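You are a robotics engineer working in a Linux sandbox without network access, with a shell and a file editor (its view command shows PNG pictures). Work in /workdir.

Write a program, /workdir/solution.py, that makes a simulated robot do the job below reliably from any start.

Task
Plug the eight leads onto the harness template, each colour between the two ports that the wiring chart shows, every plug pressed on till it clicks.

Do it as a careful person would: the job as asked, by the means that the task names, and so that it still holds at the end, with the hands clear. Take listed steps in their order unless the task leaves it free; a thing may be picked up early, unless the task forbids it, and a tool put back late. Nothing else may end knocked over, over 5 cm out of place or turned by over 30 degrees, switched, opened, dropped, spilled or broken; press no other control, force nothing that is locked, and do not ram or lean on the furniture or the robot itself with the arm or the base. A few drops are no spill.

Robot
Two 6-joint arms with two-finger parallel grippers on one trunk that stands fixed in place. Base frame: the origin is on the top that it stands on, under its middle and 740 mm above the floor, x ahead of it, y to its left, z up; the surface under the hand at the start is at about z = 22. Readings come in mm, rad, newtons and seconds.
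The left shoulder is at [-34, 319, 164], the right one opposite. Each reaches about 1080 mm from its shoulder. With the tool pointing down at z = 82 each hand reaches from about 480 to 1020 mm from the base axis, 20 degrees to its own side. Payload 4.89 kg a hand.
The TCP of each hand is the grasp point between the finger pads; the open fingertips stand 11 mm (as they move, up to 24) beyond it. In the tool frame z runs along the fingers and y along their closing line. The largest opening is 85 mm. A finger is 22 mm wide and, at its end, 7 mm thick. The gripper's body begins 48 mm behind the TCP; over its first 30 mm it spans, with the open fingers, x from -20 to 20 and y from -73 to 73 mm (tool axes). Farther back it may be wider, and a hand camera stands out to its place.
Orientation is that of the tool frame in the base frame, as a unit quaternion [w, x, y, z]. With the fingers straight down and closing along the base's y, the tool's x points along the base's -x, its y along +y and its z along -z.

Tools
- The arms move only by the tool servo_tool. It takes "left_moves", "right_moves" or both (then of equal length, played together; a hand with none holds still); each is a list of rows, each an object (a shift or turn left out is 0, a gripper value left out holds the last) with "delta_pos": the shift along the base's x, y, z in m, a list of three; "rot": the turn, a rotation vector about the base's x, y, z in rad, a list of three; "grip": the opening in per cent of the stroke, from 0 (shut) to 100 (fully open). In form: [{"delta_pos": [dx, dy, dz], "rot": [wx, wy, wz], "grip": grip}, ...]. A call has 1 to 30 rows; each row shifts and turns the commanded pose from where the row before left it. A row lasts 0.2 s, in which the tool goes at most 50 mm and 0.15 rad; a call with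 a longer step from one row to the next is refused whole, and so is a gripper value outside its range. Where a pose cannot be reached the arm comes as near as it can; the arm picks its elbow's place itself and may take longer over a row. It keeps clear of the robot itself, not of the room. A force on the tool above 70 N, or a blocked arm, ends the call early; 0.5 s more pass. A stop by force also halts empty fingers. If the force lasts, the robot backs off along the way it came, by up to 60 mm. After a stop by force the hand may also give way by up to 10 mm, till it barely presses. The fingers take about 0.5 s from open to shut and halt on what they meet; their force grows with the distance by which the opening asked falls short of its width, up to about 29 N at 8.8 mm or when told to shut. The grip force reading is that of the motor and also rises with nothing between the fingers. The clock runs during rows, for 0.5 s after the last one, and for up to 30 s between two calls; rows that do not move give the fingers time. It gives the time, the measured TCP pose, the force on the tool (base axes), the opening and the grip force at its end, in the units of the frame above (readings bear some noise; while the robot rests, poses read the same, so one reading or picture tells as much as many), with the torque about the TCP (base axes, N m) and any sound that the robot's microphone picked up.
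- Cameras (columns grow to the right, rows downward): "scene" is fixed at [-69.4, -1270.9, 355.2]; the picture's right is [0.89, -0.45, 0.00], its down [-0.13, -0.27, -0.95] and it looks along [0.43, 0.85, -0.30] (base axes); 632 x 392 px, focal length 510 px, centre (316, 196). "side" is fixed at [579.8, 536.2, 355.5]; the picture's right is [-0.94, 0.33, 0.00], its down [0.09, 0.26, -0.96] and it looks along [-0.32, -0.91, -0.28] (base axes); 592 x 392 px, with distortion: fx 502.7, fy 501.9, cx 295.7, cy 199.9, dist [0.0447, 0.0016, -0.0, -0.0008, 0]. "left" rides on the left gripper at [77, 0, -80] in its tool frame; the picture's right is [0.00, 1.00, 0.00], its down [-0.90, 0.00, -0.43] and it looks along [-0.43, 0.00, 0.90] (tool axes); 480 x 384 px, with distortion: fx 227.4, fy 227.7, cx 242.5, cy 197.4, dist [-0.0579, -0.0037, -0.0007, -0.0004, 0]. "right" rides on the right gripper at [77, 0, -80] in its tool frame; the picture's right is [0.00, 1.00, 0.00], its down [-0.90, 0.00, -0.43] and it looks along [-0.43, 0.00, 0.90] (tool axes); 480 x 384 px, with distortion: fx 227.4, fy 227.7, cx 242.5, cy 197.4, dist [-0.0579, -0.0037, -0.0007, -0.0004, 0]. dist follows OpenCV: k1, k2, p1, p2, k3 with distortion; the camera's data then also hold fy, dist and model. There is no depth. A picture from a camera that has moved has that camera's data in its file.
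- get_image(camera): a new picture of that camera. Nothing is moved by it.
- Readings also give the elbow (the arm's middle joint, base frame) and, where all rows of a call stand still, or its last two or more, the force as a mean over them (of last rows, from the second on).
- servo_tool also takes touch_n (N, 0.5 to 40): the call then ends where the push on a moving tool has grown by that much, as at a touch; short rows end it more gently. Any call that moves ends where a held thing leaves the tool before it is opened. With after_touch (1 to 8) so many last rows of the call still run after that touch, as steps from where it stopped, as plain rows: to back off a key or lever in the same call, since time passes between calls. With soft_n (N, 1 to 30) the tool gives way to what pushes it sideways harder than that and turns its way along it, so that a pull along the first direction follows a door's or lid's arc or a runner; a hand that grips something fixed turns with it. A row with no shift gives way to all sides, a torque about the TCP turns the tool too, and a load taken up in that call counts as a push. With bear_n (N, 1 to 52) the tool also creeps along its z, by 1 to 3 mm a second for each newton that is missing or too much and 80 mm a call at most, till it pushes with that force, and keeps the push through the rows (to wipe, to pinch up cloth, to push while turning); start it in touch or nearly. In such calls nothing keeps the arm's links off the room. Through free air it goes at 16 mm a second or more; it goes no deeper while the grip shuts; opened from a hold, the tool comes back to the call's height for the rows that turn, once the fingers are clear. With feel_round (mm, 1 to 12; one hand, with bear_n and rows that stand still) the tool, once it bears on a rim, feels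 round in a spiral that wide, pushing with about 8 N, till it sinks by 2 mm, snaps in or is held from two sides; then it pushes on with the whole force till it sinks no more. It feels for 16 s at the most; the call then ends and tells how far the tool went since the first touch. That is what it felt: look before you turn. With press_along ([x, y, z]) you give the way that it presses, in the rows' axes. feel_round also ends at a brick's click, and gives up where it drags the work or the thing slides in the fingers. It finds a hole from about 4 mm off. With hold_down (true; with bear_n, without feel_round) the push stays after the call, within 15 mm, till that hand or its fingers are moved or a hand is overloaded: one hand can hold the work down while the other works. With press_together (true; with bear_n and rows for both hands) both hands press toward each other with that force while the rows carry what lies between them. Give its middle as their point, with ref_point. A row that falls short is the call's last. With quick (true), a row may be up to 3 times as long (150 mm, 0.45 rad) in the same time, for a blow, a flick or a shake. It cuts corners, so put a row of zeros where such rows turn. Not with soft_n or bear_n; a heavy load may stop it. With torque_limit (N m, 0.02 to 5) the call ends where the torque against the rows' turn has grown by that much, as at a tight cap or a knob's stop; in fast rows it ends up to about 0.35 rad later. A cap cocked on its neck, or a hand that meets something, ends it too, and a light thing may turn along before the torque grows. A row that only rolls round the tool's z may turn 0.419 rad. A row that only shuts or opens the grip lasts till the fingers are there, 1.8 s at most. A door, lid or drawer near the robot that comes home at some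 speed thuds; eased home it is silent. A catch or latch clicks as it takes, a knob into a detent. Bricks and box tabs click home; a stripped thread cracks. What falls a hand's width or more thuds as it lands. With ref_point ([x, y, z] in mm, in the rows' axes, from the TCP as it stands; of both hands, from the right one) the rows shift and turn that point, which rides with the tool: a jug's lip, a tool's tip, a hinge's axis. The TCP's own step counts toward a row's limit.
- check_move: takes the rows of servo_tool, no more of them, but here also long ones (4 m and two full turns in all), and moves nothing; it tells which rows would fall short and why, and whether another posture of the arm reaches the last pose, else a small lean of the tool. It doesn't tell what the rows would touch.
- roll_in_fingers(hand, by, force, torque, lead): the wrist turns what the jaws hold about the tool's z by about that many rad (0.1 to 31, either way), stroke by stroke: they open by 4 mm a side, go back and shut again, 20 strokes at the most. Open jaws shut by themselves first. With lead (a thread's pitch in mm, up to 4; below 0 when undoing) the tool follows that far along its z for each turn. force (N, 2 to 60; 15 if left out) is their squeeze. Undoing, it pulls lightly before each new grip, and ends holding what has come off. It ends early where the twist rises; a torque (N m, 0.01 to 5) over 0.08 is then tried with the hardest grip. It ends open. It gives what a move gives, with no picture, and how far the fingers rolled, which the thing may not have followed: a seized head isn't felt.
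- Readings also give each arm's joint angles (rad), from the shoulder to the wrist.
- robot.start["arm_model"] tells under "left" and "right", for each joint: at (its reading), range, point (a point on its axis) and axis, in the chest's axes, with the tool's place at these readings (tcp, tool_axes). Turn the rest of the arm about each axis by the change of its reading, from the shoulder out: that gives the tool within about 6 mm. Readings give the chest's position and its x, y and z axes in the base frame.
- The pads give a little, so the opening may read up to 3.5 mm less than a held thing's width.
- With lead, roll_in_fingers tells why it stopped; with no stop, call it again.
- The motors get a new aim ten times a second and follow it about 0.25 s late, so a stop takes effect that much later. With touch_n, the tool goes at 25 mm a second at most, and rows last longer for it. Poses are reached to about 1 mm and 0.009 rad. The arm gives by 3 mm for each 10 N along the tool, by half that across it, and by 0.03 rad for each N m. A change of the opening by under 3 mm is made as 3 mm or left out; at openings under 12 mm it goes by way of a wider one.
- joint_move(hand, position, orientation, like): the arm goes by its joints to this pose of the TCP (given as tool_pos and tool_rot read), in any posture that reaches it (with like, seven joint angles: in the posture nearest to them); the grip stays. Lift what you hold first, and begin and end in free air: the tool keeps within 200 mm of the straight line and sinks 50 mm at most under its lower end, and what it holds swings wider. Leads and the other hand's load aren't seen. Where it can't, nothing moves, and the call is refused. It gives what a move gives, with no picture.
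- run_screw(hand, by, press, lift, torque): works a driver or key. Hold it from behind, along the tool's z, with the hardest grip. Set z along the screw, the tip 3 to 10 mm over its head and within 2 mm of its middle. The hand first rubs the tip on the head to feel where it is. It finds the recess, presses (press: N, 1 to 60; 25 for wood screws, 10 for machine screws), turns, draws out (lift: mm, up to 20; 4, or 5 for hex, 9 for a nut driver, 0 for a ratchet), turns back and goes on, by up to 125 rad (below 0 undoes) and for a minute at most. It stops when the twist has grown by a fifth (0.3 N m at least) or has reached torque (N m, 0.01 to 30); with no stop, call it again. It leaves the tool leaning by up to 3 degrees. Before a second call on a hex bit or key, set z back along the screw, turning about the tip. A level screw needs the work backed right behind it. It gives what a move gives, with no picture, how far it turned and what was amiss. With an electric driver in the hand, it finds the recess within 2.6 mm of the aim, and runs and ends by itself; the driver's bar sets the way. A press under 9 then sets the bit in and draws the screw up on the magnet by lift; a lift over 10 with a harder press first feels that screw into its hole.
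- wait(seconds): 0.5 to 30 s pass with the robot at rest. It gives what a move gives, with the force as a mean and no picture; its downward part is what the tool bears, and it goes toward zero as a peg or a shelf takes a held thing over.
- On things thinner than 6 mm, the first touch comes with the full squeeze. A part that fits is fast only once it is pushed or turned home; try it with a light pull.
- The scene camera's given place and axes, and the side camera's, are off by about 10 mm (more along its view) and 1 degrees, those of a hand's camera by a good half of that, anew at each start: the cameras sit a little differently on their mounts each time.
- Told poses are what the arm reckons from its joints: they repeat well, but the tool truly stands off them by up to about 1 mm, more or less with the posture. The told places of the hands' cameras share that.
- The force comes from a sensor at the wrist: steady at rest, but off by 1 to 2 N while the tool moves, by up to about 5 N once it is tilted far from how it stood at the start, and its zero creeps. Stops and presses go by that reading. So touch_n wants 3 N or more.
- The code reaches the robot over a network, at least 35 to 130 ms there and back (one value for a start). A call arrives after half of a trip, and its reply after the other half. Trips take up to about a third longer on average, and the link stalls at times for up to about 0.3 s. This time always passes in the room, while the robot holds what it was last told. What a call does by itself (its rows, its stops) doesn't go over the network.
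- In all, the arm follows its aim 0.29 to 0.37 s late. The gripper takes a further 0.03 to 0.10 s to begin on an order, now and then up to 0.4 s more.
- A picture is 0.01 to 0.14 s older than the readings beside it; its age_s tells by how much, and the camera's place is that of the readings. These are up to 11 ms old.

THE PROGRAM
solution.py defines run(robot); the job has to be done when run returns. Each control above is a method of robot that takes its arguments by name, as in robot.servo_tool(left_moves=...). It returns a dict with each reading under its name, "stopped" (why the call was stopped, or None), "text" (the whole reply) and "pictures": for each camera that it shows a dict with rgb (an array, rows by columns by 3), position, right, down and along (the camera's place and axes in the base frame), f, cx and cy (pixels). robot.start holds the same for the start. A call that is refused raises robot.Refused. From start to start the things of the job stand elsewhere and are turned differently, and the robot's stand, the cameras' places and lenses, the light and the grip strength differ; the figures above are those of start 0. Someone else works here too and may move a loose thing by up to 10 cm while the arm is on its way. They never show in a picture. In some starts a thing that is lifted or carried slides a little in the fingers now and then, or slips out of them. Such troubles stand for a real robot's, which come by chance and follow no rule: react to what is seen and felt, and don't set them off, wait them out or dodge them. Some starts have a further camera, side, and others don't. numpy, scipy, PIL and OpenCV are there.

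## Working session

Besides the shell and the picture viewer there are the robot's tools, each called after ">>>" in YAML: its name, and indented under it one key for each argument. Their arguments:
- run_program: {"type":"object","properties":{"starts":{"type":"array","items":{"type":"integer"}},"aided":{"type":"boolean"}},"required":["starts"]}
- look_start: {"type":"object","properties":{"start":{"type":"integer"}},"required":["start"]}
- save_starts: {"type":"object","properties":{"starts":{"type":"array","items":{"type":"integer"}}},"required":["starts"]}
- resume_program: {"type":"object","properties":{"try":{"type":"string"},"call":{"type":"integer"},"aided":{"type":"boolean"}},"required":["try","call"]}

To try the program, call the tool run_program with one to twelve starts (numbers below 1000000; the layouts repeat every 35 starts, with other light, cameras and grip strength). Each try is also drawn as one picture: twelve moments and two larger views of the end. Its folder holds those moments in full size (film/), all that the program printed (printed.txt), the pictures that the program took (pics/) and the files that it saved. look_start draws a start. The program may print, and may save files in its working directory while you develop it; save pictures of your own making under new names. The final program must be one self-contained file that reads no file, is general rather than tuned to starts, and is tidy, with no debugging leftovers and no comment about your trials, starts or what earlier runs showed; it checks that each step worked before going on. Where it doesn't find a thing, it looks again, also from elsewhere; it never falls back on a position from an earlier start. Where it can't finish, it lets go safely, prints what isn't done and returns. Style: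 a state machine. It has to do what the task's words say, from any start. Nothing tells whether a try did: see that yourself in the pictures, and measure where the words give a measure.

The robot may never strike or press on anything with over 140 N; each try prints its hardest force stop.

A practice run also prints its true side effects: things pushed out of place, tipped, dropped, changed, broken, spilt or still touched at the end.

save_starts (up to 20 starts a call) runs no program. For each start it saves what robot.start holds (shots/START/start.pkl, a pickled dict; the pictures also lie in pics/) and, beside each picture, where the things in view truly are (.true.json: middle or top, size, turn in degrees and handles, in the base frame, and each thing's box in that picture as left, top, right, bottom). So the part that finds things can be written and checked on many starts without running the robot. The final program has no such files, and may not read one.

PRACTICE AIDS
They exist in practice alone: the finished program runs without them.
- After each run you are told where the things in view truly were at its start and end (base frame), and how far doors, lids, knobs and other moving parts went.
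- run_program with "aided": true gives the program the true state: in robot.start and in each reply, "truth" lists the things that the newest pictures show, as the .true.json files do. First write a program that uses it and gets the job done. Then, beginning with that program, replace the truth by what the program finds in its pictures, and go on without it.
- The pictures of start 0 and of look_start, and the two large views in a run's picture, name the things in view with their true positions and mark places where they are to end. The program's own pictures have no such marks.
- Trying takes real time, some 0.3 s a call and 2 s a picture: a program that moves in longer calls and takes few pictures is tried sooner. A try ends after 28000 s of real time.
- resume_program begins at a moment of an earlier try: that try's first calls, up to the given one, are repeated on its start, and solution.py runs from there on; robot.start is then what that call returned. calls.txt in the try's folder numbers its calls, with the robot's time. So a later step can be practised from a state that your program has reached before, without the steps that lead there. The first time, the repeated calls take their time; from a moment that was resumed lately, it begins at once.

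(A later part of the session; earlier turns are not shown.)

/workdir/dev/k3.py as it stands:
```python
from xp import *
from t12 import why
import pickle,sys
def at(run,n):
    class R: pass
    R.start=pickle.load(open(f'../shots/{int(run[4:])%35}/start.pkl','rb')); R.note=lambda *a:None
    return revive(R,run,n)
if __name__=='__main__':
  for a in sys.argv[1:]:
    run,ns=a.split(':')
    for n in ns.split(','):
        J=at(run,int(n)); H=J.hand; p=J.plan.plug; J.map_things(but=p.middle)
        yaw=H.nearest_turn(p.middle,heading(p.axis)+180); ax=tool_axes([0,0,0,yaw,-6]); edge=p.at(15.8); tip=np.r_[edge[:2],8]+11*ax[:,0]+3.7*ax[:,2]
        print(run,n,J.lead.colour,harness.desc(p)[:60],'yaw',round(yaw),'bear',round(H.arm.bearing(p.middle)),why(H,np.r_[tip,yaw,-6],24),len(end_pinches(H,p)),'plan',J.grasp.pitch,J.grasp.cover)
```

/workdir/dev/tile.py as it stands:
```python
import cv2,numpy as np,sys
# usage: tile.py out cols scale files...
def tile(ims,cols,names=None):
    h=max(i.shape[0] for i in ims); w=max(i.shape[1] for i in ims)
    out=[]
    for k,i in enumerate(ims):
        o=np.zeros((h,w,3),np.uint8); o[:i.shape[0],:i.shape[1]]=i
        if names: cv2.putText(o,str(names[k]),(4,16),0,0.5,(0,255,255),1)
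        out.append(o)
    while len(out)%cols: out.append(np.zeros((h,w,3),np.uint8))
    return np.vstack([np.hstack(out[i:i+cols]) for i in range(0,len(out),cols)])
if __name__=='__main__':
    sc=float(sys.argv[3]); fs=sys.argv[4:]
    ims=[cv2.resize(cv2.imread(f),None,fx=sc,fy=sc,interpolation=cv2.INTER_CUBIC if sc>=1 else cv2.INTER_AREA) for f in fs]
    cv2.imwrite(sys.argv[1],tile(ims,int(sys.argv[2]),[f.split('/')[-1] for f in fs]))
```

>>> run_program:
  starts: [71,73,74,76,78,79,80,81,82,83,85,86]
  aided: true

```text
start 71: the program ran to its end; ended at 1308 s after 577 calls; force stops 0; side effects: none; picture: runs/027_start71/film.png
truly, at the start (base frame, mm): white lead middle [369.0, -70.0, 6.0]; white plug middle [285.0, -79.0, 10.0], turned 37.0 degrees; white plug middle [441.0, -116.0, 10.0], turned 117.0 degrees; yellow lead middle [192.0, -689.0, 4.0]; yellow plug middle [87.0, -716.0, 8.0], turned 10.0 degrees; yellow plug middle [290.0, -725.0, 10.0], turned 138.0 degrees; blue lead middle [279.0, -575.0, 4.0]; blue plug middle [136.0, -604.0, 10.0], turned 35.0 degrees; blue plug middle [420.0, -615.0, 10.0], turned 141.0 degrees; green lead middle [399.0, -737.0, 5.0]; green plug middle [290.0, -791.0, 10.0], turned 49.0 degrees; green plug middle [522.0, -737.0, 10.0], turned 157.0 degrees; purple lead middle [301.0, 47.0, 6.0]; purple plug middle [232.0, -9.0, 10.0], turned 77.0 degrees; purple plug middle [388.0, 30.0, 10.0], turned 131.0 degrees; orange lead middle [220.0, -638.0, 5.0]
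truly, at the end (base frame, mm): white lead middle [359.0, -207.0, 30.0]; white plug middle [302.0, -226.0, 37.0], turned 75.0 degrees; white plug middle [381.0, -261.0, 37.0], turned 43.0 degrees; yellow lead middle [371.0, -300.0, 35.0]; yellow plug middle [381.0, -384.0, 37.0], turned 30.0 degrees; yellow plug middle [303.0, -270.0, 37.0], turned 31.0 degrees; blue lead middle [400.0, -393.0, 39.0]; blue plug middle [304.0, -313.0, 37.0], turned 6.0 degrees; blue plug middle [381.0, -506.0, 37.0], turned 26.0 degrees; green lead middle [311.0, -263.0, 43.0]; green plug middle [228.0, -228.0, 37.0], turned 26.0 degrees; green plug middle [303.0, -353.0, 37.0], turned 37.0 degrees; purple lead middle [271.0, -313.0, 40.0]; purple plug middle [228.0, -271.0, 37.0], turned 11.0 degrees; purple plug middle [228.0, -379.0, 37.0], turned 8.0 degrees; orange lead middle [221.0, -421.0, 33.0]
All eight leads are plugged on.

start 73: the program ran to its end; ended at 1526 s after 728 calls; force stops 1, the hardest at 70 N; side effects: none; picture: runs/027_start73/film.png
truly, at the start (base frame, mm): white lead middle [231.0, -96.0, 7.0]; white plug middle [172.0, -156.0, 10.0], turned 76.0 degrees; white plug middle [316.0, -87.0, 10.0], turned 155.0 degrees; yellow lead middle [276.0, -753.0, 9.0]; yellow plug middle [191.0, -810.0, 10.0], turned 80.0 degrees; yellow plug middle [338.0, -760.0, 8.0], turned -18.0 degrees; blue lead middle [257.0, -615.0, 4.0]; blue plug middle [123.0, -673.0, 10.0], turned 47.0 degrees; blue plug middle [403.0, -625.0, 10.0], turned 153.0 degrees; green lead middle [441.0, -647.0, 5.0]; green plug middle [325.0, -688.0, 10.0], turned 42.0 degrees; green plug middle [562.0, -663.0, 10.0], turned 150.0 degrees; purple lead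 middle [241.0, -88.0, 6.0]; purple plug middle [153.0, -87.0, 10.0], turned 38.0 degrees; purple plug middle [298.0, -156.0, 10.0], turned 92.0 degrees; orange lead middle [379.0, -705.0, 5.0]
truly, at the end (base frame, mm): white lead middle [413.0, -213.0, 31.0]; white plug middle [352.0, -226.0, 38.0], turned 74.0 degrees; white plug middle [432.0, -261.0, 37.0], turned 31.0 degrees; yellow lead middle [422.0, -300.0, 36.0]; yellow plug middle [354.0, -270.0, 37.0], turned 20.0 degrees; yellow plug middle [432.0, -384.0, 37.0], turned 28.0 degrees; blue lead middle [451.0, -391.0, 40.0]; blue plug middle [354.0, -313.0, 37.0], turned 6.0 degrees; blue plug middle [432.0, -506.0, 37.0], turned 27.0 degrees; green lead middle [359.0, -256.0, 41.0]; green plug middle [278.0, -228.0, 37.0], turned 25.0 degrees; green plug middle [353.0, -353.0, 37.0], turned 50.0 degrees; purple lead middle [318.0, -314.0, 40.0]; purple plug middle [278.0, -270.0, 38.0], turned 16.0 degrees; purple plug middle [278.0, -379.0, 37.0], turned -2.0 degrees; orange lead middle [364.0, -357.0, 37.0]
All eight leads are plugged on.

start 74: the program ran to its end; ended at 1495 s after 753 calls; force stops 0; side effects: none; picture: runs/027_start74/film.png
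truly, at the start (base frame, mm): white lead middle [329.0, -119.0, 6.0]; white plug middle [261.0, -170.0, 10.0], turned 67.0 degrees; white plug middle [414.0, -124.0, 10.0], turned 147.0 degrees; yellow lead middle [215.0, -734.0, 5.0]; yellow plug middle [116.0, -788.0, 10.0], turned 51.0 degrees; yellow plug middle [328.0, -729.0, 10.0], turned 161.0 degrees; blue lead middle [246.0, -574.0, 4.0]; blue plug middle [100.0, -537.0, 10.0], turned 20.0 degrees; blue plug middle [383.0, -607.0, 7.0], turned -113.0 degrees; green lead middle [418.0, -588.0, 5.0]; green plug middle [296.0, -578.0, 10.0], turned 18.0 degrees; green plug middle [522.0, -651.0, 10.0], turned 126.0 degrees; purple lead middle [380.0, 29.0, 6.0]; purple plug middle [291.0, 32.0, 10.0], turned 36.0 degrees; purple plug middle [435.0, -41.0, 10.0], turned 90.0 degrees; orange lead middle [308.0, -647.0, 5.0]
truly, at the end (base frame, mm): white lead middle [358.0, -210.0, 37.0]; white plug middle [302.0, -226.0, 37.0], turned 79.0 degrees; white plug middle [381.0, -261.0, 37.0], turned 45.0 degrees; yellow lead middle [383.0, -303.0, 41.0]; yellow plug middle [382.0, -384.0, 37.0], turned 27.0 degrees; yellow plug middle [304.0, -270.0, 37.0], turned 28.0 degrees; blue lead middle [294.0, -432.0, 42.0]; blue plug middle [298.0, -314.0, 37.0], turned -167.0 degrees; blue plug middle [376.0, -509.0, 37.0], turned -148.0 degrees; green lead middle [209.0, -301.0, 48.0]; green plug middle [298.0, -354.0, 37.0], turned 160.0 degrees; green plug middle [223.0, -231.0, 37.0], turned -132.0 degrees; purple lead middle [200.0, -314.0, 39.0]; purple plug middle [222.0, -379.0, 37.0], turned -177.0 degrees; purple plug middle [223.0, -269.0, 37.0], turned 138.0 degrees; orange lead middle [238.0,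 -403.0, 32.0]
All eight leads are plugged on.

start 76: the program ran to its end; ended at 2169 s after 1245 calls; force stops 0; side effects: none; picture: runs/027_start76/film.png
truly, at the start (base frame, mm): white lead middle [208.0, -166.0, 6.0]; white plug middle [143.0, -220.0, 10.0], turned 70.0 degrees; white plug middle [293.0, -165.0, 10.0], turned 150.0 degrees; yellow lead middle [283.0, -786.0, 6.0]; yellow plug middle [169.0, -782.0, 10.0], turned 24.0 degrees; yellow plug middle [365.0, -790.0, 8.0], turned -31.0 degrees; blue lead middle [324.0, -555.0, 4.0]; blue plug middle [179.0, -570.0, 10.0], turned 30.0 degrees; blue plug middle [460.0, -607.0, 10.0], turned 136.0 degrees; green lead middle [226.0, -690.0, 5.0]; green plug middle [116.0, -743.0, 10.0], turned 51.0 degrees; green plug middle [346.0, -683.0, 10.0], turned 159.0 degrees; purple lead middle [404.0, 9.0, 7.0]; purple plug middle [317.0, 24.0, 10.0], turned 29.0 degrees; purple plug middle [450.0, -68.0, 10.0], turned 82.0 degrees; orange lead middle [277.0, -651.0, 5.0]
truly, at the end (base frame, mm): white lead middle [412.0, -214.0, 30.0]; white plug middle [352.0, -226.0, 37.0], turned 76.0 degrees; white plug middle [431.0, -262.0, 37.0], turned 32.0 degrees; yellow lead middle [419.0, -307.0, 48.0]; yellow plug middle [352.0, -268.0, 38.0], turned 69.0 degrees; yellow plug middle [431.0, -384.0, 37.0], turned 27.0 degrees; blue lead middle [274.0, -601.0, 15.0]; blue plug middle [321.0, -675.0, 10.0], turned 80.0 degrees; blue plug middle [280.0, -628.0, 9.0], turned 117.0 degrees; green lead middle [282.0, -661.0, 10.0]; green plug middle [205.0, -676.0, 10.0], turned -13.0 degrees; green plug middle [334.0, -723.0, 10.0], turned 101.0 degrees; purple lead middle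 [237.0, -305.0, 43.0]; purple plug middle [272.0, -378.0, 37.0], turned 155.0 degrees; purple plug middle [272.0, -269.0, 37.0], turned 143.0 degrees; orange lead middle [263.0, -417.0, 45.0]
Not done: the green plug at volume in, the green plug at switch out, the blue plug at switch b, the blue plug at bridge.

start 78: the program ran to its end; ended at 1291 s after 593 calls; force stops 0; side effects: none; picture: runs/027_start78/film.png
truly, at the start (base frame, mm): white lead middle [206.0, -158.0, 14.0]; white plug middle [125.0, -188.0, 10.0], turned 52.0 degrees; white plug middle [285.0, -182.0, 10.0], turned 132.0 degrees; yellow lead middle [234.0, -754.0, 7.0]; yellow plug middle [120.0, -780.0, 10.0], turned 27.0 degrees; yellow plug middle [330.0, -775.0, 7.0], turned 102.0 degrees; blue lead middle [255.0, -576.0, 4.0]; blue plug middle [115.0, -616.0, 10.0], turned 39.0 degrees; blue plug middle [398.0, -604.0, 10.0], turned 145.0 degrees; green lead middle [264.0, -721.0, 5.0]; green plug middle [162.0, -787.0, 10.0], turned 55.0 degrees; green plug middle [386.0, -709.0, 10.0], turned 163.0 degrees; purple lead middle [356.0, 29.0, 6.0]; purple plug middle [271.0, 3.0, 10.0], turned 55.0 degrees; purple plug middle [431.0, -19.0, 10.0], turned 109.0 degrees; orange lead middle [314.0, -707.0, 5.0]
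truly, at the end (base frame, mm): white lead middle [360.0, -210.0, 36.0]; white plug middle [381.0, -261.0, 37.0], turned 49.0 degrees; white plug middle [302.0, -226.0, 37.0], turned 80.0 degrees; yellow lead middle [370.0, -298.0, 37.0]; yellow plug middle [303.0, -268.0, 37.0], turned 59.0 degrees; yellow plug middle [382.0, -384.0, 37.0], turned 29.0 degrees; blue lead middle [397.0, -411.0, 44.0]; blue plug middle [382.0, -506.0, 37.0], turned 14.0 degrees; blue plug middle [304.0, -314.0, 37.0], turned -21.0 degrees; green lead middle [309.0, -260.0, 41.0]; green plug middle [227.0, -227.0, 37.0], turned 37.0 degrees; green plug middle [303.0, -353.0, 37.0], turned 37.0 degrees; purple lead middle [191.0, -322.0, 39.0]; purple plug middle [222.0, -380.0, 37.0], turned -162.0 degrees; purple plug middle [222.0, -271.0, 37.0], turned 173.0 degrees; orange lead middle [319.0, -365.0, 35.0]
All eight leads are plugged on.

start 79: the program ran to its end; ended at 2674 s after 1427 calls; force stops 4, the hardest at 121 N; side effects: none; picture: runs/027_start79/film.png
truly, at the start (base frame, mm): white lead middle [223.0, -91.0, 6.0]; white plug middle [151.0, -136.0, 10.0], turned 63.0 degrees; white plug middle [307.0, -100.0, 10.0], turned 143.0 degrees; yellow lead middle [270.0, -699.0, 5.0]; yellow plug middle [161.0, -668.0, 10.0], turned 6.0 degrees; yellow plug middle [353.0, -775.0, 10.0], turned 116.0 degrees; blue lead middle [323.0, -541.0, 4.0]; blue plug middle [178.0, -557.0, 10.0], turned 30.0 degrees; blue plug middle [459.0, -594.0, 10.0], turned 135.0 degrees; green lead middle [294.0, -694.0, 6.0]; green plug middle [180.0, -737.0, 10.0], turned 43.0 degrees; green plug middle [416.0, -707.0, 10.0], turned 151.0 degrees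; purple lead middle [432.0, -35.0, 6.0]; purple plug middle [340.0, -2.0, 10.0], turned 30.0 degrees; purple plug middle [501.0, -88.0, 7.0], turned 71.0 degrees; orange lead middle [459.0, -680.0, 5.0]
truly, at the end (base frame, mm): white lead middle [404.0, -215.0, 36.0]; white plug middle [350.0, -226.0, 38.0], turned 103.0 degrees; white plug middle [431.0, -261.0, 37.0], turned 47.0 degrees; yellow lead middle [423.0, -298.0, 43.0]; yellow plug middle [353.0, -269.0, 38.0], turned 40.0 degrees; yellow plug middle [432.0, -384.0, 37.0], turned 28.0 degrees; blue lead middle [355.0, -612.0, 8.0]; blue plug middle [236.0, -542.0, 10.0], turned 9.0 degrees; blue plug middle [470.0, -696.0, 11.0], turned 166.0 degrees; green lead middle [285.0, -719.0, 5.0]; green plug middle [158.0, -736.0, 10.0], turned 15.0 degrees; green plug middle [413.0, -717.0, 10.0], turned 170.0 degrees; purple lead middle [239.0, -306.0, 35.0]; purple plug middle [272.0, -270.0, 37.0], turned 167.0 degrees; purple plug middle [273.0, -378.0, 39.0], turned 149.0 degrees; orange lead middle [368.0, -358.0, 33.0]
Not done: the green plug at volume in, the green plug at switch out, the blue plug at switch b, the blue plug at bridge.

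start 80: the program ran to its end; ended at 1648 s after 758 calls; force stops 0; side effects: none; picture: runs/027_start80/film.png
truly, at the start (base frame, mm): white lead middle [229.0, -139.0, 6.0]; white plug middle [144.0, -150.0, 10.0], turned 38.0 degrees; white plug middle [301.0, -184.0, 10.0], turned 118.0 degrees; yellow lead middle [282.0, -776.0, 7.0]; yellow plug middle [169.0, -779.0, 10.0], turned 40.0 degrees; yellow plug middle [363.0, -785.0, 8.0], turned -37.0 degrees; blue lead middle [298.0, -570.0, 4.0]; blue plug middle [161.0, -622.0, 10.0], turned 44.0 degrees; blue plug middle [443.0, -587.0, 10.0], turned 150.0 degrees; green lead middle [326.0, -739.0, 5.0]; green plug middle [204.0, -730.0, 10.0], turned 18.0 degrees; green plug middle [430.0, -803.0, 10.0], turned 126.0 degrees; purple lead middle [359.0, -33.0, 6.0]; purple plug middle [310.0, -107.0, 10.0], turned 95.0 degrees; purple plug middle [447.0, -21.0, 10.0], turned 149.0 degrees; orange lead middle [448.0, -654.0, 5.0]
truly, at the end (base frame, mm): white lead middle [410.0, -210.0, 31.0]; white plug middle [431.0, -261.0, 37.0], turned 47.0 degrees; white plug middle [352.0, -226.0, 37.0], turned 74.0 degrees; yellow lead middle [425.0, -306.0, 48.0]; yellow plug middle [354.0, -270.0, 37.0], turned 22.0 degrees; yellow plug middle [431.0, -384.0, 37.0], turned 27.0 degrees; blue lead middle [448.0, -408.0, 43.0]; blue plug middle [432.0, -506.0, 37.0], turned 14.0 degrees; blue plug middle [354.0, -314.0, 37.0], turned -20.0 degrees; green lead middle [357.0, -261.0, 39.0]; green plug middle [353.0, -353.0, 37.0], turned 37.0 degrees; green plug middle [277.0, -227.0, 37.0], turned 36.0 degrees; purple lead middle [233.0, -309.0, 37.0]; purple plug middle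 [272.0, -378.0, 37.0], turned 154.0 degrees; purple plug middle [272.0, -271.0, 38.0], turned 177.0 degrees; orange lead middle [352.0, -348.0, 43.0]
All eight leads are plugged on.

start 81: the program ran to its end; ended at 2235 s after 1208 calls; force stops 0; side effects: none; picture: runs/027_start81/film.png
truly, at the start (base frame, mm): white lead middle [255.0, -82.0, 6.0]; white plug middle [178.0, -119.0, 10.0], turned 57.0 degrees; white plug middle [338.0, -101.0, 10.0], turned 136.0 degrees; yellow lead middle [262.0, -789.0, 4.0]; yellow plug middle [169.0, -779.0, 10.0], turned 50.0 degrees; yellow plug middle [364.0, -774.0, 8.0], turned -159.0 degrees; blue lead middle [282.0, -605.0, 4.0]; blue plug middle [144.0, -654.0, 10.0], turned 43.0 degrees; blue plug middle [427.0, -625.0, 10.0], turned 149.0 degrees; green lead middle [259.0, -725.0, 5.0]; green plug middle [166.0, -730.0, 9.0], turned 162.0 degrees; green plug middle [386.0, -738.0, 10.0], turned 159.0 degrees; purple lead middle [376.0, 15.0, 5.0]; purple plug middle [285.0, -1.0, 8.0], turned 68.0 degrees; purple plug middle [465.0, -18.0, 10.0], turned 110.0 degrees; orange lead middle [279.0, -695.0, 4.0]
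truly, at the end (base frame, mm): white lead middle [407.0, -212.0, 30.0]; white plug middle [431.0, -261.0, 37.0], turned 46.0 degrees; white plug middle [352.0, -226.0, 37.0], turned 74.0 degrees; yellow lead middle [403.0, -297.0, 38.0]; yellow plug middle [352.0, -269.0, 38.0], turned 66.0 degrees; yellow plug middle [431.0, -383.0, 37.0], turned 40.0 degrees; blue lead middle [436.0, -383.0, 38.0]; blue plug middle [354.0, -314.0, 37.0], turned -21.0 degrees; blue plug middle [431.0, -506.0, 37.0], turned 26.0 degrees; green lead middle [309.0, -122.0, 19.0]; green plug middle [326.0, -45.0, 10.0], turned -100.0 degrees; green plug middle [274.0, -226.0, 38.0], turned 110.0 degrees; purple lead middle [238.0, -308.0, 42.0]; purple plug middle [273.0, -269.0, 37.0], turned 140.0 degrees; purple plug middle [272.0, -378.0, 37.0], turned 154.0 degrees; orange lead middle [265.0, -420.0, 43.0]
Not done: the green plug at switch out.

start 82: the program ran to its end; ended at 1902 s after 1030 calls; force stops 0; side effects: none; picture: runs/027_start82/film.png
truly, at the start (base frame, mm): white lead middle [217.0, -178.0, 6.0]; white plug middle [145.0, -223.0, 10.0], turned 63.0 degrees; white plug middle [301.0, -188.0, 10.0], turned 143.0 degrees; yellow lead middle [437.0, -756.0, 5.0]; yellow plug middle [325.0, -746.0, 10.0], turned 17.0 degrees; yellow plug middle [533.0, -814.0, 10.0], turned 127.0 degrees; blue lead middle [348.0, -621.0, 21.0]; blue plug middle [479.0, -589.0, 7.0], turned -152.0 degrees; blue plug middle [265.0, -593.0, 7.0], turned 56.0 degrees; green lead middle [351.0, -727.0, 5.0]; green plug middle [230.0, -746.0, 10.0], turned 31.0 degrees; green plug middle [467.0, -766.0, 10.0], turned 139.0 degrees; purple lead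 middle [392.0, -71.0, 6.0]; purple plug middle [310.0, -106.0, 10.0], turned 61.0 degrees; purple plug middle [471.0, -110.0, 10.0], turned 115.0 degrees; orange lead middle [276.0, -648.0, 5.0]
truly, at the end (base frame, mm): white lead middle [408.0, -207.0, 31.0]; white plug middle [352.0, -226.0, 37.0], turned 76.0 degrees; white plug middle [431.0, -261.0, 37.0], turned 47.0 degrees; yellow lead middle [430.0, -297.0, 43.0]; yellow plug middle [353.0, -269.0, 37.0], turned 38.0 degrees; yellow plug middle [432.0, -384.0, 37.0], turned 27.0 degrees; blue lead middle [434.0, -380.0, 46.0]; blue plug middle [353.0, -311.0, 37.0], turned 48.0 degrees; blue plug middle [432.0, -506.0, 37.0], turned 26.0 degrees; green lead middle [359.0, -259.0, 36.0]; green plug middle [277.0, -227.0, 37.0], turned 38.0 degrees; green plug middle [353.0, -353.0, 37.0], turned 37.0 degrees; purple lead middle [266.0, -307.0, 38.0]; purple plug middle [274.0, -268.0, 37.0], turned 113.0 degrees; purple plug middle [272.0, -379.0, 37.0], turned -179.0 degrees; orange lead middle [366.0, -357.0, 41.0]
All eight leads are plugged on.

start 83: the program ran to its end; ended at 1370 s after 607 calls; force stops 0; side effects: none; picture: runs/027_start83/film.png
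truly, at the start (base frame, mm): white lead middle [412.0, -76.0, 6.0]; white plug middle [330.0, -97.0, 10.0], turned 45.0 degrees; white plug middle [489.0, -112.0, 10.0], turned 125.0 degrees; yellow lead middle [396.0, -756.0, 6.0]; yellow plug middle [283.0, -757.0, 10.0], turned 22.0 degrees; yellow plug middle [498.0, -805.0, 10.0], turned 132.0 degrees; blue lead middle [420.0, -610.0, 4.0]; blue plug middle [274.0, -623.0, 10.0], turned 29.0 degrees; blue plug middle [555.0, -665.0, 10.0], turned 135.0 degrees; green lead middle [343.0, -745.0, 5.0]; green plug middle [220.0, -747.0, 10.0], turned 24.0 degrees; green plug middle [453.0, -798.0, 10.0], turned 132.0 degrees; purple lead middle [326.0, 39.0, 6.0]; purple plug middle [238.0, 30.0, 10.0], turned 44.0 degrees; purple plug middle [391.0, -22.0, 10.0], turned 98.0 degrees; orange lead middle [341.0, -569.0, 5.0]
truly, at the end (base frame, mm): white lead middle [412.0, -215.0, 32.0]; white plug middle [432.0, -261.0, 37.0], turned 33.0 degrees; white plug middle [352.0, -226.0, 37.0], turned 74.0 degrees; yellow lead middle [433.0, -301.0, 44.0]; yellow plug middle [354.0, -269.0, 37.0], turned 31.0 degrees; yellow plug middle [432.0, -384.0, 37.0], turned 27.0 degrees; blue lead middle [437.0, -382.0, 41.0]; blue plug middle [432.0, -506.0, 37.0], turned 27.0 degrees; blue plug middle [354.0, -312.0, 37.0], turned 19.0 degrees; green lead middle [362.0, -262.0, 42.0]; green plug middle [278.0, -228.0, 37.0], turned 24.0 degrees; green plug middle [353.0, -353.0, 37.0], turned 38.0 degrees; purple lead middle [306.0, -310.0, 41.0]; purple plug middle [278.0, -379.0, 37.0], turned -1.0 degrees; purple plug middle [278.0, -270.0, 37.0], turned 15.0 degrees; orange lead middle [263.0, -409.0, 41.0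]
All eight leads are plugged on.

start 85: the program ran to its end; ended at 1201 s after 558 calls; force stops 0; side effects: none; picture: runs/027_start85/film.png
truly, at the start (base frame, mm): white lead middle [241.0, -116.0, 6.0]; white plug middle [154.0, -119.0, 10.0], turned 28.0 degrees; white plug middle [314.0, -162.0, 10.0], turned 117.0 degrees; yellow lead middle [262.0, -745.0, 5.0]; yellow plug middle [168.0, -779.0, 10.0], turned 56.0 degrees; yellow plug middle [370.0, -771.0, 8.0], turned 166.0 degrees; blue lead middle [473.0, -649.0, 4.0]; blue plug middle [330.0, -619.0, 10.0], turned 11.0 degrees; blue plug middle [586.0, -741.0, 10.0], turned 117.0 degrees; green lead middle [306.0, -643.0, 5.0]; green plug middle [191.0, -612.0, 10.0], turned 15.0 degrees; green plug middle [413.0, -697.0, 10.0], turned 123.0 degrees; purple lead middle [383.0, 56.0, 6.0]; purple plug middle [325.0, -6.0, 10.0], turned 85.0 degrees; purple plug middle [475.0, 55.0, 10.0], turned 139.0 degrees; orange lead middle [275.0, -661.0, 5.0]
truly, at the end (base frame, mm): white lead middle [411.0, -211.0, 30.0]; white plug middle [352.0, -226.0, 37.0], turned 76.0 degrees; white plug middle [431.0, -261.0, 37.0], turned 36.0 degrees; yellow lead middle [417.0, -298.0, 44.0]; yellow plug middle [352.0, -269.0, 37.0], turned 60.0 degrees; yellow plug middle [431.0, -384.0, 37.0], turned 29.0 degrees; blue lead middle [450.0, -392.0, 39.0]; blue plug middle [354.0, -313.0, 37.0], turned 7.0 degrees; blue plug middle [431.0, -506.0, 37.0], turned 26.0 degrees; green lead middle [360.0, -269.0, 37.0]; green plug middle [277.0, -228.0, 37.0], turned 28.0 degrees; green plug middle [353.0, -353.0, 37.0], turned 40.0 degrees; purple lead middle [320.0, -317.0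, 39.0]; purple plug middle [278.0, -271.0, 37.0], turned 1.0 degrees; purple plug middle [278.0, -379.0, 37.0], turned -5.0 degrees; orange lead middle [261.0, -414.0, 35.0]
All eight leads are plugged on.

start 86: the program ran to its end; ended at 2341 s after 1252 calls; force stops 0; side effects: none; picture: runs/027_start86/film.png
truly, at the start (base frame, mm): white lead middle [380.0, -48.0, 6.0]; white plug middle [296.0, -59.0, 10.0], turned 38.0 degrees; white plug middle [453.0, -93.0, 10.0], turned 118.0 degrees; yellow lead middle [363.0, -728.0, 3.0]; yellow plug middle [296.0, -755.0, 9.0], turned -134.0 degrees; yellow plug middle [432.0, -703.0, 10.0], turned 32.0 degrees; blue lead middle [435.0, -579.0, 4.0]; blue plug middle [289.0, -585.0, 10.0], turned 26.0 degrees; blue plug middle [567.0, -641.0, 10.0], turned 131.0 degrees; green lead middle [303.0, -736.0, 11.0]; green plug middle [176.0, -738.0, 10.0], turned 13.0 degrees; green plug middle [388.0, -742.0, 8.0], turned -4.0 degrees; purple lead middle [417.0, 58.0, 6.0]; purple plug middle [331.0, 35.0, 10.0], turned 54.0 degrees; purple plug middle [490.0, 10.0, 10.0], turned 108.0 degrees; orange lead middle [376.0, -672.0, 5.0]
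truly, at the end (base frame, mm): white lead middle [409.0, -207.0, 36.0]; white plug middle [352.0, -226.0, 37.0], turned 77.0 degrees; white plug middle [431.0, -261.0, 37.0], turned 46.0 degrees; yellow lead middle [419.0, -312.0, 38.0]; yellow plug middle [353.0, -269.0, 37.0], turned 51.0 degrees; yellow plug middle [431.0, -383.0, 37.0], turned 36.0 degrees; blue lead middle [444.0, -383.0, 38.0]; blue plug middle [432.0, -506.0, 37.0], turned 27.0 degrees; blue plug middle [354.0, -312.0, 37.0], turned 13.0 degrees; green lead middle [322.0, -274.0, 32.0]; green plug middle [353.0, -352.0, 37.0], turned 59.0 degrees; green plug middle [278.0, -229.0, 37.0], turned 0.0 degrees; purple lead middle [319.0, -316.0, 36.0]; purple plug middle [278.0, -379.0, 37.0], turned 11.0 degrees; purple plug middle [278.0, -271.0, 37.0], turned 7.0 degrees; orange lead middle [365.0, -356.0, 35.0]
All eight leads are plugged on.
```

```bash
cd /workdir/dev; cp -r parts parts_027; python st1.py 027; tail -qn1 ../runs/027_start*/trace.txt
```

```text
== 027_start71 577
   yellow@210 S [0] LAY(8,[]) OK L21 [66a] y0.18 - L8 - [67a] S [0] OK
== 027_start73 728
   red@37 S S [-15] LAY(8,[array([197.8,) OK L61 [0x] L72 [50a] !SET_:caught@114 T51 [0x] L87 [57a] !SET_:caught@161 L24 [64a] !PICK:empty@176 L44 [65a] !SET_:empty@197 S [-0] !!!FORCE70@225 OK
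   yellow@281 S [0] LAY(8,[]) OK y0.14 H - [55x] y0.13 L8 - [66a] y0.14 S [-0] OK
== 027_start74 753
   green@423 S [-0a] S [0a] S [-0a] S [-0a] y0.15 S [-0a] y0.13 S [0a] y0.12 S [0a] y0.12 S [0] LAY(8,[]) OK S [-15] OK
== 027_start76 1245
   yellow@135 L1 S [15] LAY(8,[]) OK H [55x] y0.24 - - H [55x] L3 [72a] S [0] OK
   blue@363 S [35] LAY(8,[]) !LAY_:caught@377 L-66 S [68a] !PICK:empty@403 S S [0x] !PICK:caught@427 S [0] LAY(8,[array([) !LAY_:caught@448 S S [-0] LAY(8,[array([) !LAY_:caught@475 y0.7 [20x] !PICK:empty@495
   blue@551 S S [20x] !PICK:caught@570
   blue@578 S [0] LAY(8,[array([) !LAY_:caught@592 S S [-20x] y0.71 L3 [0x] !PICK:down@642 L-24 S [0] LAY(8,[array([) !LAY_:caught@665 T39 L73 [0x]
   green@754 L-24 [0x] !SET_:one@768 y0.6 L-9 [0a] !PICK:down@800 y0.63 [0x] !PICK:empty@817 y0.63 [0x] !PICK:empty@834 y0.6 L-15 [-20x] y0.14 L-18 [0x] y0.13 L-19 [67a] y0.11 S [0a] y0.12 S [-0a] y0.14 S [-0a] y0.13 S [-0a] y0.14 S [-0a] y0.13 S [0a] y0.14 S [-0a] y0.14 S [-0a] y0.13 S [0a] y0.14 S [0a] y0.13 S [-0a] y0.13 S [0a]
== 027_start78 593
   yellow@188 S [15] LAY(8,[]) OK L16 [67a] T38 [-0x] y0.15 - S [-0] OK
== 027_start79 1427
   white@33 S [-0] LAY(8,[]) OK L82 [65a] !!!FORCE104@77 L-89 [-30] !PLUG:pin@110 L-87 [50] !PICK:down@132 L-81 [-30] !PICK:down@145 L81 [49a] !PICK:down@158 L67 [65a] L-87 [-35] !!!FORCE70@215 !PLUG:pin@217 H [55x] H [55x] L47 [65a] L21 [65a] S [-15] OK
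   red@348 S [15] LAY(8,[]) !!!FORCE70@370 OK S [-0] OK
   yellow@404 S [-0] LAY(8,[]) OK L21 [67a] !!!FORCE121@448 S [-0] OK
   blue@556 S [35] LAY(8,[]) !LAY_:caught@578 T118 S [0x] S [-0] LAY(8,[array([) !LAY_:caught@626 y0.57 S [-0] LAY(8,[]) !LAY_:caught@655 S S [-0] LAY(8,[array([) !LAY_:caught@681 L-64 S [0] LAY(8,[array([) !LAY_:caught@707
   green@713 S S [-0a] S S [-0a] S S [-0a] S S [0a] S S [-0a] S S [0a] S S [-0a] S S [-0a] S S [-0a] S S [0a] S S [-0a]
   blue@977 S [15] !PICK:caught@991 !SET_:caught@993
   blue@1101 S [-30] LAY(8,[array([) !LAY_:caught@1119
   blue@1173 y0.69 [0a] !PICK:empty@1187
   blue@1316 S [0] LAY(8,[array([) !LAY_:caught@1332
== 027_start80 758
   yellow@378 S [-0] LAY(8,[]) OK y0.62 [0x] L-14 [64a] !PICK:fingers@445 L-11 [67a] !PICK:empty@460 L-14 [0x] L-4 [65a] y0.2 - S [0] OK
   orange@555 S [15] LAY(8,[]) OK L7 [0x] y0.06 - L8 - [59a] S [-0] OK
== 027_start81 1208
   yellow@134 L2 S [-0] LAY(8,[]) OK y0.18 S [-0] !PLUG:pin@208 S [-15] OK
   purple@252 L-0 [50a] L6 [51a] L3 [0x] L7 [66a] y0.0 L7 [66a] S [0] LAY(8,[]) OK L-15 [65a] S [-15] OK
   orange@520 S [-0] LAY(8,[]) OK L40 [50a] !PICK:empty@555 L9 [67a] S [0] OK
   green@612 S [0a] S [-0a] S [-0a] S [-0a] y0.17 S [-0a] y0.16 S [-0a] y0.16 S [-0a] y0.16 S [0a] y0.14 S [-0a] y0.15 S [-0a] y0.16 S [0a] y0.16 S [0a] y0.15 S [-0] LAY(8,[]) OK L29 [51a] L78 [-25a] S [-0] !PICK:down@985 L-4 [65a] !PICK:empty@1000 L7 [66a] !PICK:empty@1015 L-5 [65a] !PICK:empty@1030 L-5 [65a] !PICK:empty@1045 L-5 [66a] L38
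== 027_start82 1030
   green@232 S [-0a] S [-0a] S [-0a] S [0a] y0.15 S [0a] y0.16 S [-0a] y0.17 S [0a] y0.15 S [-0a] y0.15 S [0a] y0.14 S [-0a]
   green@462 S S [-0a] S S [0a] S S [0a] S S [0a] S S [-0a] S S [-0a]
   blue@833 L-14 T125 [66a] S [-0] LAY(8,[array([) OK y0.4 S [-0] !PICK:fingers@912 L-11 [57a] S [-0] OK
== 027_start83 607
== 027_start85 558
   red@88 S [-15] LAY(8,[]) OK y0.17 H - - [55x] L52 [50a] L77 [-25] OK
== 027_start86 1252
   blue@41 S S [-0] LAY(7,[array([) !LAY_:caught@64 L25 S [20a] !PICK:caught@90 S [-0] LAY(8,[]) OK L38 [59a] S [0] OK
   red@170 L-9 S [15x] S [0] LAY(8,[]) !LAY_:caught@211 y0.08 S [-15] LAY(8,[]) !LAY_:caught@240 y0.0 S [-15] LAY(8,[]) !LAY_:caught@268 y0.0 S [-15] LAY(8,[]) !LAY_:caught@296 y0.0 T25 [0x]
   red@332 y0.0 S [15] LAY(8,[]) !LAY_:caught@354
   red@491 y0.02 S [15] LAY(8,[]) !LAY_:caught@513
   green@519 S [-0] LAY(8,[]) OK L11 [0x] !SET_:caught@565 L64 [50a] S [-0] OK
   white@707 S [-0] LAY(8,[]) OK L46 [0x] L87 [65a] L7 [58a] S [-15] OK
   yellow@831 L-3 L-7 [65a] S [-0] LAY(8,[]) OK y0.61 [0x] !SET_:caught@916 L41 [0x] L35 [66a] !PICK:empty@959 y0.16 - - - - y0.18 !SEAR:at@1018 y0.21 - y0.2 !SEAR:at@1057
# real 2364 cpu 47 sim 1307.9
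# real 2761 cpu 69 sim 1526.0
# real 2690 cpu 67 sim 1495.1
# real 3864 cpu 143 sim 2168.7
# real 2327 cpu 49 sim 1290.4
# real 4412 cpu 174 sim 2674.0
# real 2885 cpu 67 sim 1648.2
# real 3748 cpu 123 sim 2235.3
# real 3206 cpu 116 sim 1901.5
# real 2479 cpu 50 sim 1369.6
# real 2252 cpu 52 sim 1201.2
# real 3889 cpu 124 sim 2340.9
```

```bash
cd /workdir/dev; grep '^#' ../runs/027_start74/trace.txt | awk '/LOCATE green/{f=1} f' | grep -v '^# ==\|snap' | head -40 | cut -c1-230; echo; grep '^#' ../runs/027_start82/trace.txt | awk '/LOCATE green/{f=1} f' | grep -v '^# ==\|snap' | head -20 | cut -c1-230; cat k5.py | head -40; cat xp.py
```

```text
# exam green [ 527.3 -653.3   11. ] [ 526.  -652.5   12.9] t1 top-29 stub126/1 m0.93 [(94, 1), (295, 90), (301, 91)]
# plan green grasp [ 525.9 -652.5    4.9  106.    -0.6] op 30.0 beta -0.0 stub 20.0 cost 0.72 aside [ 499.  -697.5    4.    76.6   -0. ] 54.16
# setting [ 499.  -697.5    4.    76.6   -0. ] False lean 0.0 from (array([ 526. , -652.5,   12.9]), array([ 489. , -611.5,    0. ]))
# set at 0.6
# options green-1:-16.6 green+1:-16.5 blue+1:41.6 blue-1:42.0
# exam green [ 499.6 -696.8   11. ] [ 500.  -697.    12.9] t1 top-48 stub101/1 m0.95 [(77, 1), (276, 89), (340, 89)]
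# plan green grasp [ 499.9 -696.9    4.9  101.3   -0.9] op 30.0 beta 0.0 stub 0.0 cost -0.1 aside [ 500.  -697.     4.   109.6    0. ] 51.54
# setting [ 500.  -697.     4.   109.6    0. ] False lean 0.0 from (array([ 500. , -697. ,   12.9]), array([ 481.5, -645.2,    0. ]))
# set at 1.1
# options green-1:-16.6 green+1:-16.5 blue+1:41.6 blue-1:42.0
# exam green [ 501.8 -696.8   11. ] [ 502.  -697.2   12.9] t1 top-64 stub111/1 m0.95 [(75, 1), (266, 90), (314, 90)]
# plan green grasp [ 502.  -697.1    4.9  110.9   -0.9] op 30.0 beta -0.0 stub -0.0 cost -0.1 aside [ 502.  -697.2    4.   116.7   -0. ] 51.59
# setting [ 502.  -697.2    4.   116.7   -0. ] False lean 0.0 from (array([ 502. , -697.2,   12.9]), array([ 477. , -647.5,    0. ]))
# set at 1.2
# options green-1:-16.6 green+1:-16.5 blue+1:41.6 blue-1:42.0
# exam green [ 503.9 -696.4   11. ] [ 504.1 -696.4   12.9] t1 top-63 stub116/1 m0.95 [(77, 1), (269, 90), (319, 90)]
# plan green grasp [ 504.1 -696.3    4.9  -63.9    0.9] op 30.0 beta -0.0 stub 180.0 cost -0.1 aside [ 504.1 -696.4    4.   -60.2   -0. ] 51.61
# setting [ 504.1 -696.4    4.   -60.2   -0. ] False lean 0.0 from (array([ 504.1, -696.4,   12.9]), array([ 477., -649.,    0.]))
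# set at 1.1
# options green-1:-13.6 green+1:-13.5 blue+1:41.6 blue-1:42.0
# stray green 0.15 [ 342.1 -379.1   51.1]
# exam green [ 506.1 -696.7   11. ] [ 506.2 -696.4   12.6] t1 top-74 stub119/1 m0.94 [(78, 1), (265, 90), (309, 90)]
# plan green grasp [ 504.7 -693.6    4.7  -61.4    0.8] op 30.0 beta -0.0 stub -180.0 cost -0.09 aside [ 504.6 -693.8    4.   -57.9   -0. ] 51.7
# setting [ 504.6 -693.8    4.   -57.9   -0. ] False lean 0.0 from (array([ 506.2, -696.4,   12.6]), array([ 477. , -649.8,    0. ]))
# set at 0.9
# options green-1:-10.6 green+1:-10.5 blue+1:41.6 blue-1:42.0
# stray green 0.13 [ 240.3 -278.4   31.1]
# exam green [ 507.6 -695.2   11. ] [ 507.4 -695.    12.8] t1 top-65 stub120/1 m0.94 [(80, 1), (262, 90), (311, 90)]
# plan green grasp [ 507.3 -694.9    4.8  -60.     0.8] op 30.0 beta 0.0 stub -180.0 cost -0.1 aside [ 507.4 -695.     4.   -56.5    0. ] 51.83
# setting [ 507.4 -695.     4.   -56.5    0. ] False lean 0.0 from (array([ 507.4, -695. ,   12.8]), array([ 477., -649.,    0.]))
# set at 1.2
# options green-1:-7.6 green+1:-7.5 blue+1:41.6 blue-1:42.0
# stray green 0.12 [ 237.3 -278.4   31.1]
# exam green [ 508.3 -694.6   11. ] [ 508.5 -694.5   12.9] t1 top-73 stub121/1 m0.94 [(81, 1), (273, 90), (316, 90)]
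# plan green grasp [ 508.5 -694.4    4.9  -58.9    0.9] op 30.0 beta 0.0 stub -180.0 cost -0.1 aside [ 508.5 -694.5    4.   -55.3    0. ] 52.01
# setting [ 508.5 -694.5    4.   -55.3    0. ] False lean 0.0 from (array([ 508.5, -694.5,   12.9]), array([ 477., -649.,    0.]))
# set at 1.5
# options green-1:-4.6 green+1:-4.5 blue+1:41.6 blue-1:42.0
# stray green 0.12 [ 238.8 -278.4   31.1]
# exam green [ 510.1 -693.7   11. ] [ 510.2 -693.9   12.6] t1 top-69 stub123/1 m0.94 [(81, 1), (270, 90), (314, 90)]

# exam green [ 227.6 -748.2   11. ] [ 227.6 -748.5   11.9] t1 top-79 stub31/0 m0.95 [(69, 1), (318, 92), (335, 89)]
# plan green grasp [ 227.6 -748.5    4.9   30.7   -0.3] op 30.0 beta -0.0 stub -0.0 cost 0.1 aside [ 209.6 -757.5    5.    26.3   -0. ] 50.93
# setting [ 209.6 -757.5    5.    26.3   -0. ] False lean 0.0 from (array([ 227.6, -748.5,   11.9]), array([ 277.5, -724. ,    0. ]))
# set at 0.2
# options green-1:-16.8 green+1:-11.4 yellow-1:3.6 yellow+1:10.0 white-1:19.6 blue+1:28.9
# exam green [ 210.4 -758.3   11. ] [ 210.2 -757.9   12.1] t0 top-32 stub25/-0 m0.94 [(84, 0), (274, 88), (280, 89)]
# plan green grasp [ 210.2 -757.9    4.6   24.8    0.2] op 30.0 beta -0.0 stub -0.0 cost -0.0 aside [ 210.2 -757.9    4.5   18.4   -0. ] 50.03
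# setting [ 210.2 -757.9    4.5   18.4   -0. ] False lean 0.0 from (array([ 210.2, -757.9,   12.1]), array([ 262.5, -740.5,    0. ]))
# set at 0.3
# options green-1:-16.8 green+1:-11.4 yellow-1:3.6 yellow+1:10.0 white-1:19.6 blue+1:28.9
# exam green [ 210.5 -759.2   11. ] [ 210.4 -758.7   12. ] t0 top-28 stub20/-0 m0.95 [(78, 0), (270, 89), (292, 90)]
# plan green grasp [ 210.4 -758.8    5.    19.9    0.2] op 30.0 beta -0.0 stub -0.0 cost 0.1 aside [ 210.4 -758.7    5.    15.9   -0. ] 50.13
# setting [ 210.4 -758.7    5.    15.9   -0. ] False lean 0.0 from (array([ 210.4, -758.7,   12. ]), array([ 264. , -743.5,    0. ]))
# set at 0.1
# options green-1:-16.8 green+1:-11.4 yellow-1:3.6 yellow+1:10.0 white-1:19.6 blue+1:28.9
# exam green [ 210.9 -760.3   11. ] [ 210.7 -760.    12.1] t0 top-41 stub19/-0 m0.94 [(80, 0), (270, 89), (288, 90)]
# plan green grasp [ 210.6 -760.1    4.6   18.9    0.2] op 30.0 beta 0.0 stub 0.0 cost -0.0 aside [ 210.7 -760.     4.5   15.8    0. ] 50.03
# setting [ 210.7 -760.     4.5   15.8    0. ] False lean 0.0 from (array([ 210.7, -760. ,   12.1]), array([ 264., -745.,    0.]))
# set at 0.2
# options green-1:-13.8 green+1:-8.4 yellow-1:3.6 yellow+1:10.0 white-1:19.6 blue+1:28.9
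from k3 import *
J=at('018_42',250); H=J.hand
L=pickle.load(open('../runs/018_start42/log.pkl','rb')); p=[e for e in L if e[0]=='exam' and e[1]>240][0][2][3]
J.map_things(but=p.middle); print(harness.desc(p), H.room.beside('board',p.middle), J.eyes.board)
for turn in (0,180):
  for pitch in (0,-20,20,35,-35):
    yaw=H.nearest_turn(p.middle,heading(p.axis)+90+turn); c=11*abs(np.sin(np.radians(pitch)))
    print(turn,pitch,[round(H.margin(np.r_[p.middle[:2]+a*level(yaw)[:2],max(3.2+.8*c,2+c),yaw,pitch],30)[0],1) for a in (-12,-9,-6,0,6,9,12)])
yaw=H.nearest_turn(p.middle,heading(p.axis)+90); print(why(H,np.r_[p.middle[:2]-6*level(yaw)[:2],3.2,yaw,0],30))
from tile import tile
E=J.eyes; im=np.zeros(E.bench.shape+(3,),np.uint8); im[E.bench]=(90,120,160); im[E.bare]=(120,160,200); im[H.room.layers['clutter'][1]<0]=(0,0,255); im[H.room.layers['board'][1]<0]=(0,200,0)
cv2.circle(im,tuple(int(v) for v in H.room.cells(p.middle)[::-1]),5,(0,255,255),1)
cv2.imwrite('a.png',im[::-1,::-1])
import os; os.environ['OMP_NUM_THREADS']=os.environ['OPENBLAS_NUM_THREADS']='1'
import sys; sys.path.insert(0,'/workdir/dev')
import numpy as np, pickle, core, harness, re
from core import *
WIRING=dict(red=('battery','preamp 9v'),black=('jack','preamp out'),orange=('preamp in','volume out'),purple=('tone','volume t'),green=('switch out','volume in'),blue=('bridge','switch b'),yellow=('middle','switch m'),white=('neck','switch n'))
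def revive(R,run,n,shut=True):
    """a Job as it stood at call n of that run"""
    d='/workdir/runs/'+run.replace('_','_start'); L=pickle.load(open(d+'/log.pkl','rb')); s=int(run.split('_')[1])
    R.start=dict(R.start); st=pickle.load(open(f'/workdir/shots/{s%35}/start.pkl','rb'))
    for k in ('arm_model','chest position'): R.start.setdefault(k,st[k])
    J=Job(R); H,E=J.hand,J.eyes
    E.board,H.mount,E.balance=[e for e in L if e[0]=='cal'][0][2]
    E.bench,E.bare,loose,clutter,E.chart=[e for e in L if e[0]=='survey'][0][2]
    H.room.put_board(E.board); H.room.put('clutter',50.,clutter); b=level(E.board[3]); H.room.planes=[chart_solid(E.chart),[(-b,-b@E.chart-CHART_DEPTH)]]
    H.room.put('edge',-100.,H.room.grid[...,1]<-850); E.wiring=WIRING
    J.leads=[Lead(c,{m:on_board(E.board,[*PORTS[m],4]) for m in ms}) for c,ms in WIRING.items()]; by={l.colour:l for l in J.leads}
    k=0; last=None
    for l in open(d+'/trace.txt'):
        if l[0].isdigit(): k=int(l.split()[0])
        if k>n: break
        if l.startswith('# plan') and ' port ' in l: last=float(re.search(r'yaw (\S+)',l)[1])+float(re.search(r'stub (\S+)',l)[1])
        if l.startswith('# options'): c,sd=re.match(r'(\w+)([+-]1)',l.split()[2]).groups(); by[c].side=int(sd)
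        if l.startswith('# seated'): w=l.split(); by[w[2]].seated[' '.join(w[3:])]=last
    E.loose={c:([] if by[c].seated else list(p)) for c,p in loose.items()}
    pl=[e for e in L if e[0]=='plan' and e[1]<=n][-1][2]; J.lead=by[pl[0]]; J.plan=pl[3]; J.resume=State.CHOOSE
    if shut: H.opening=0.0
    J.map_things(); return J
```

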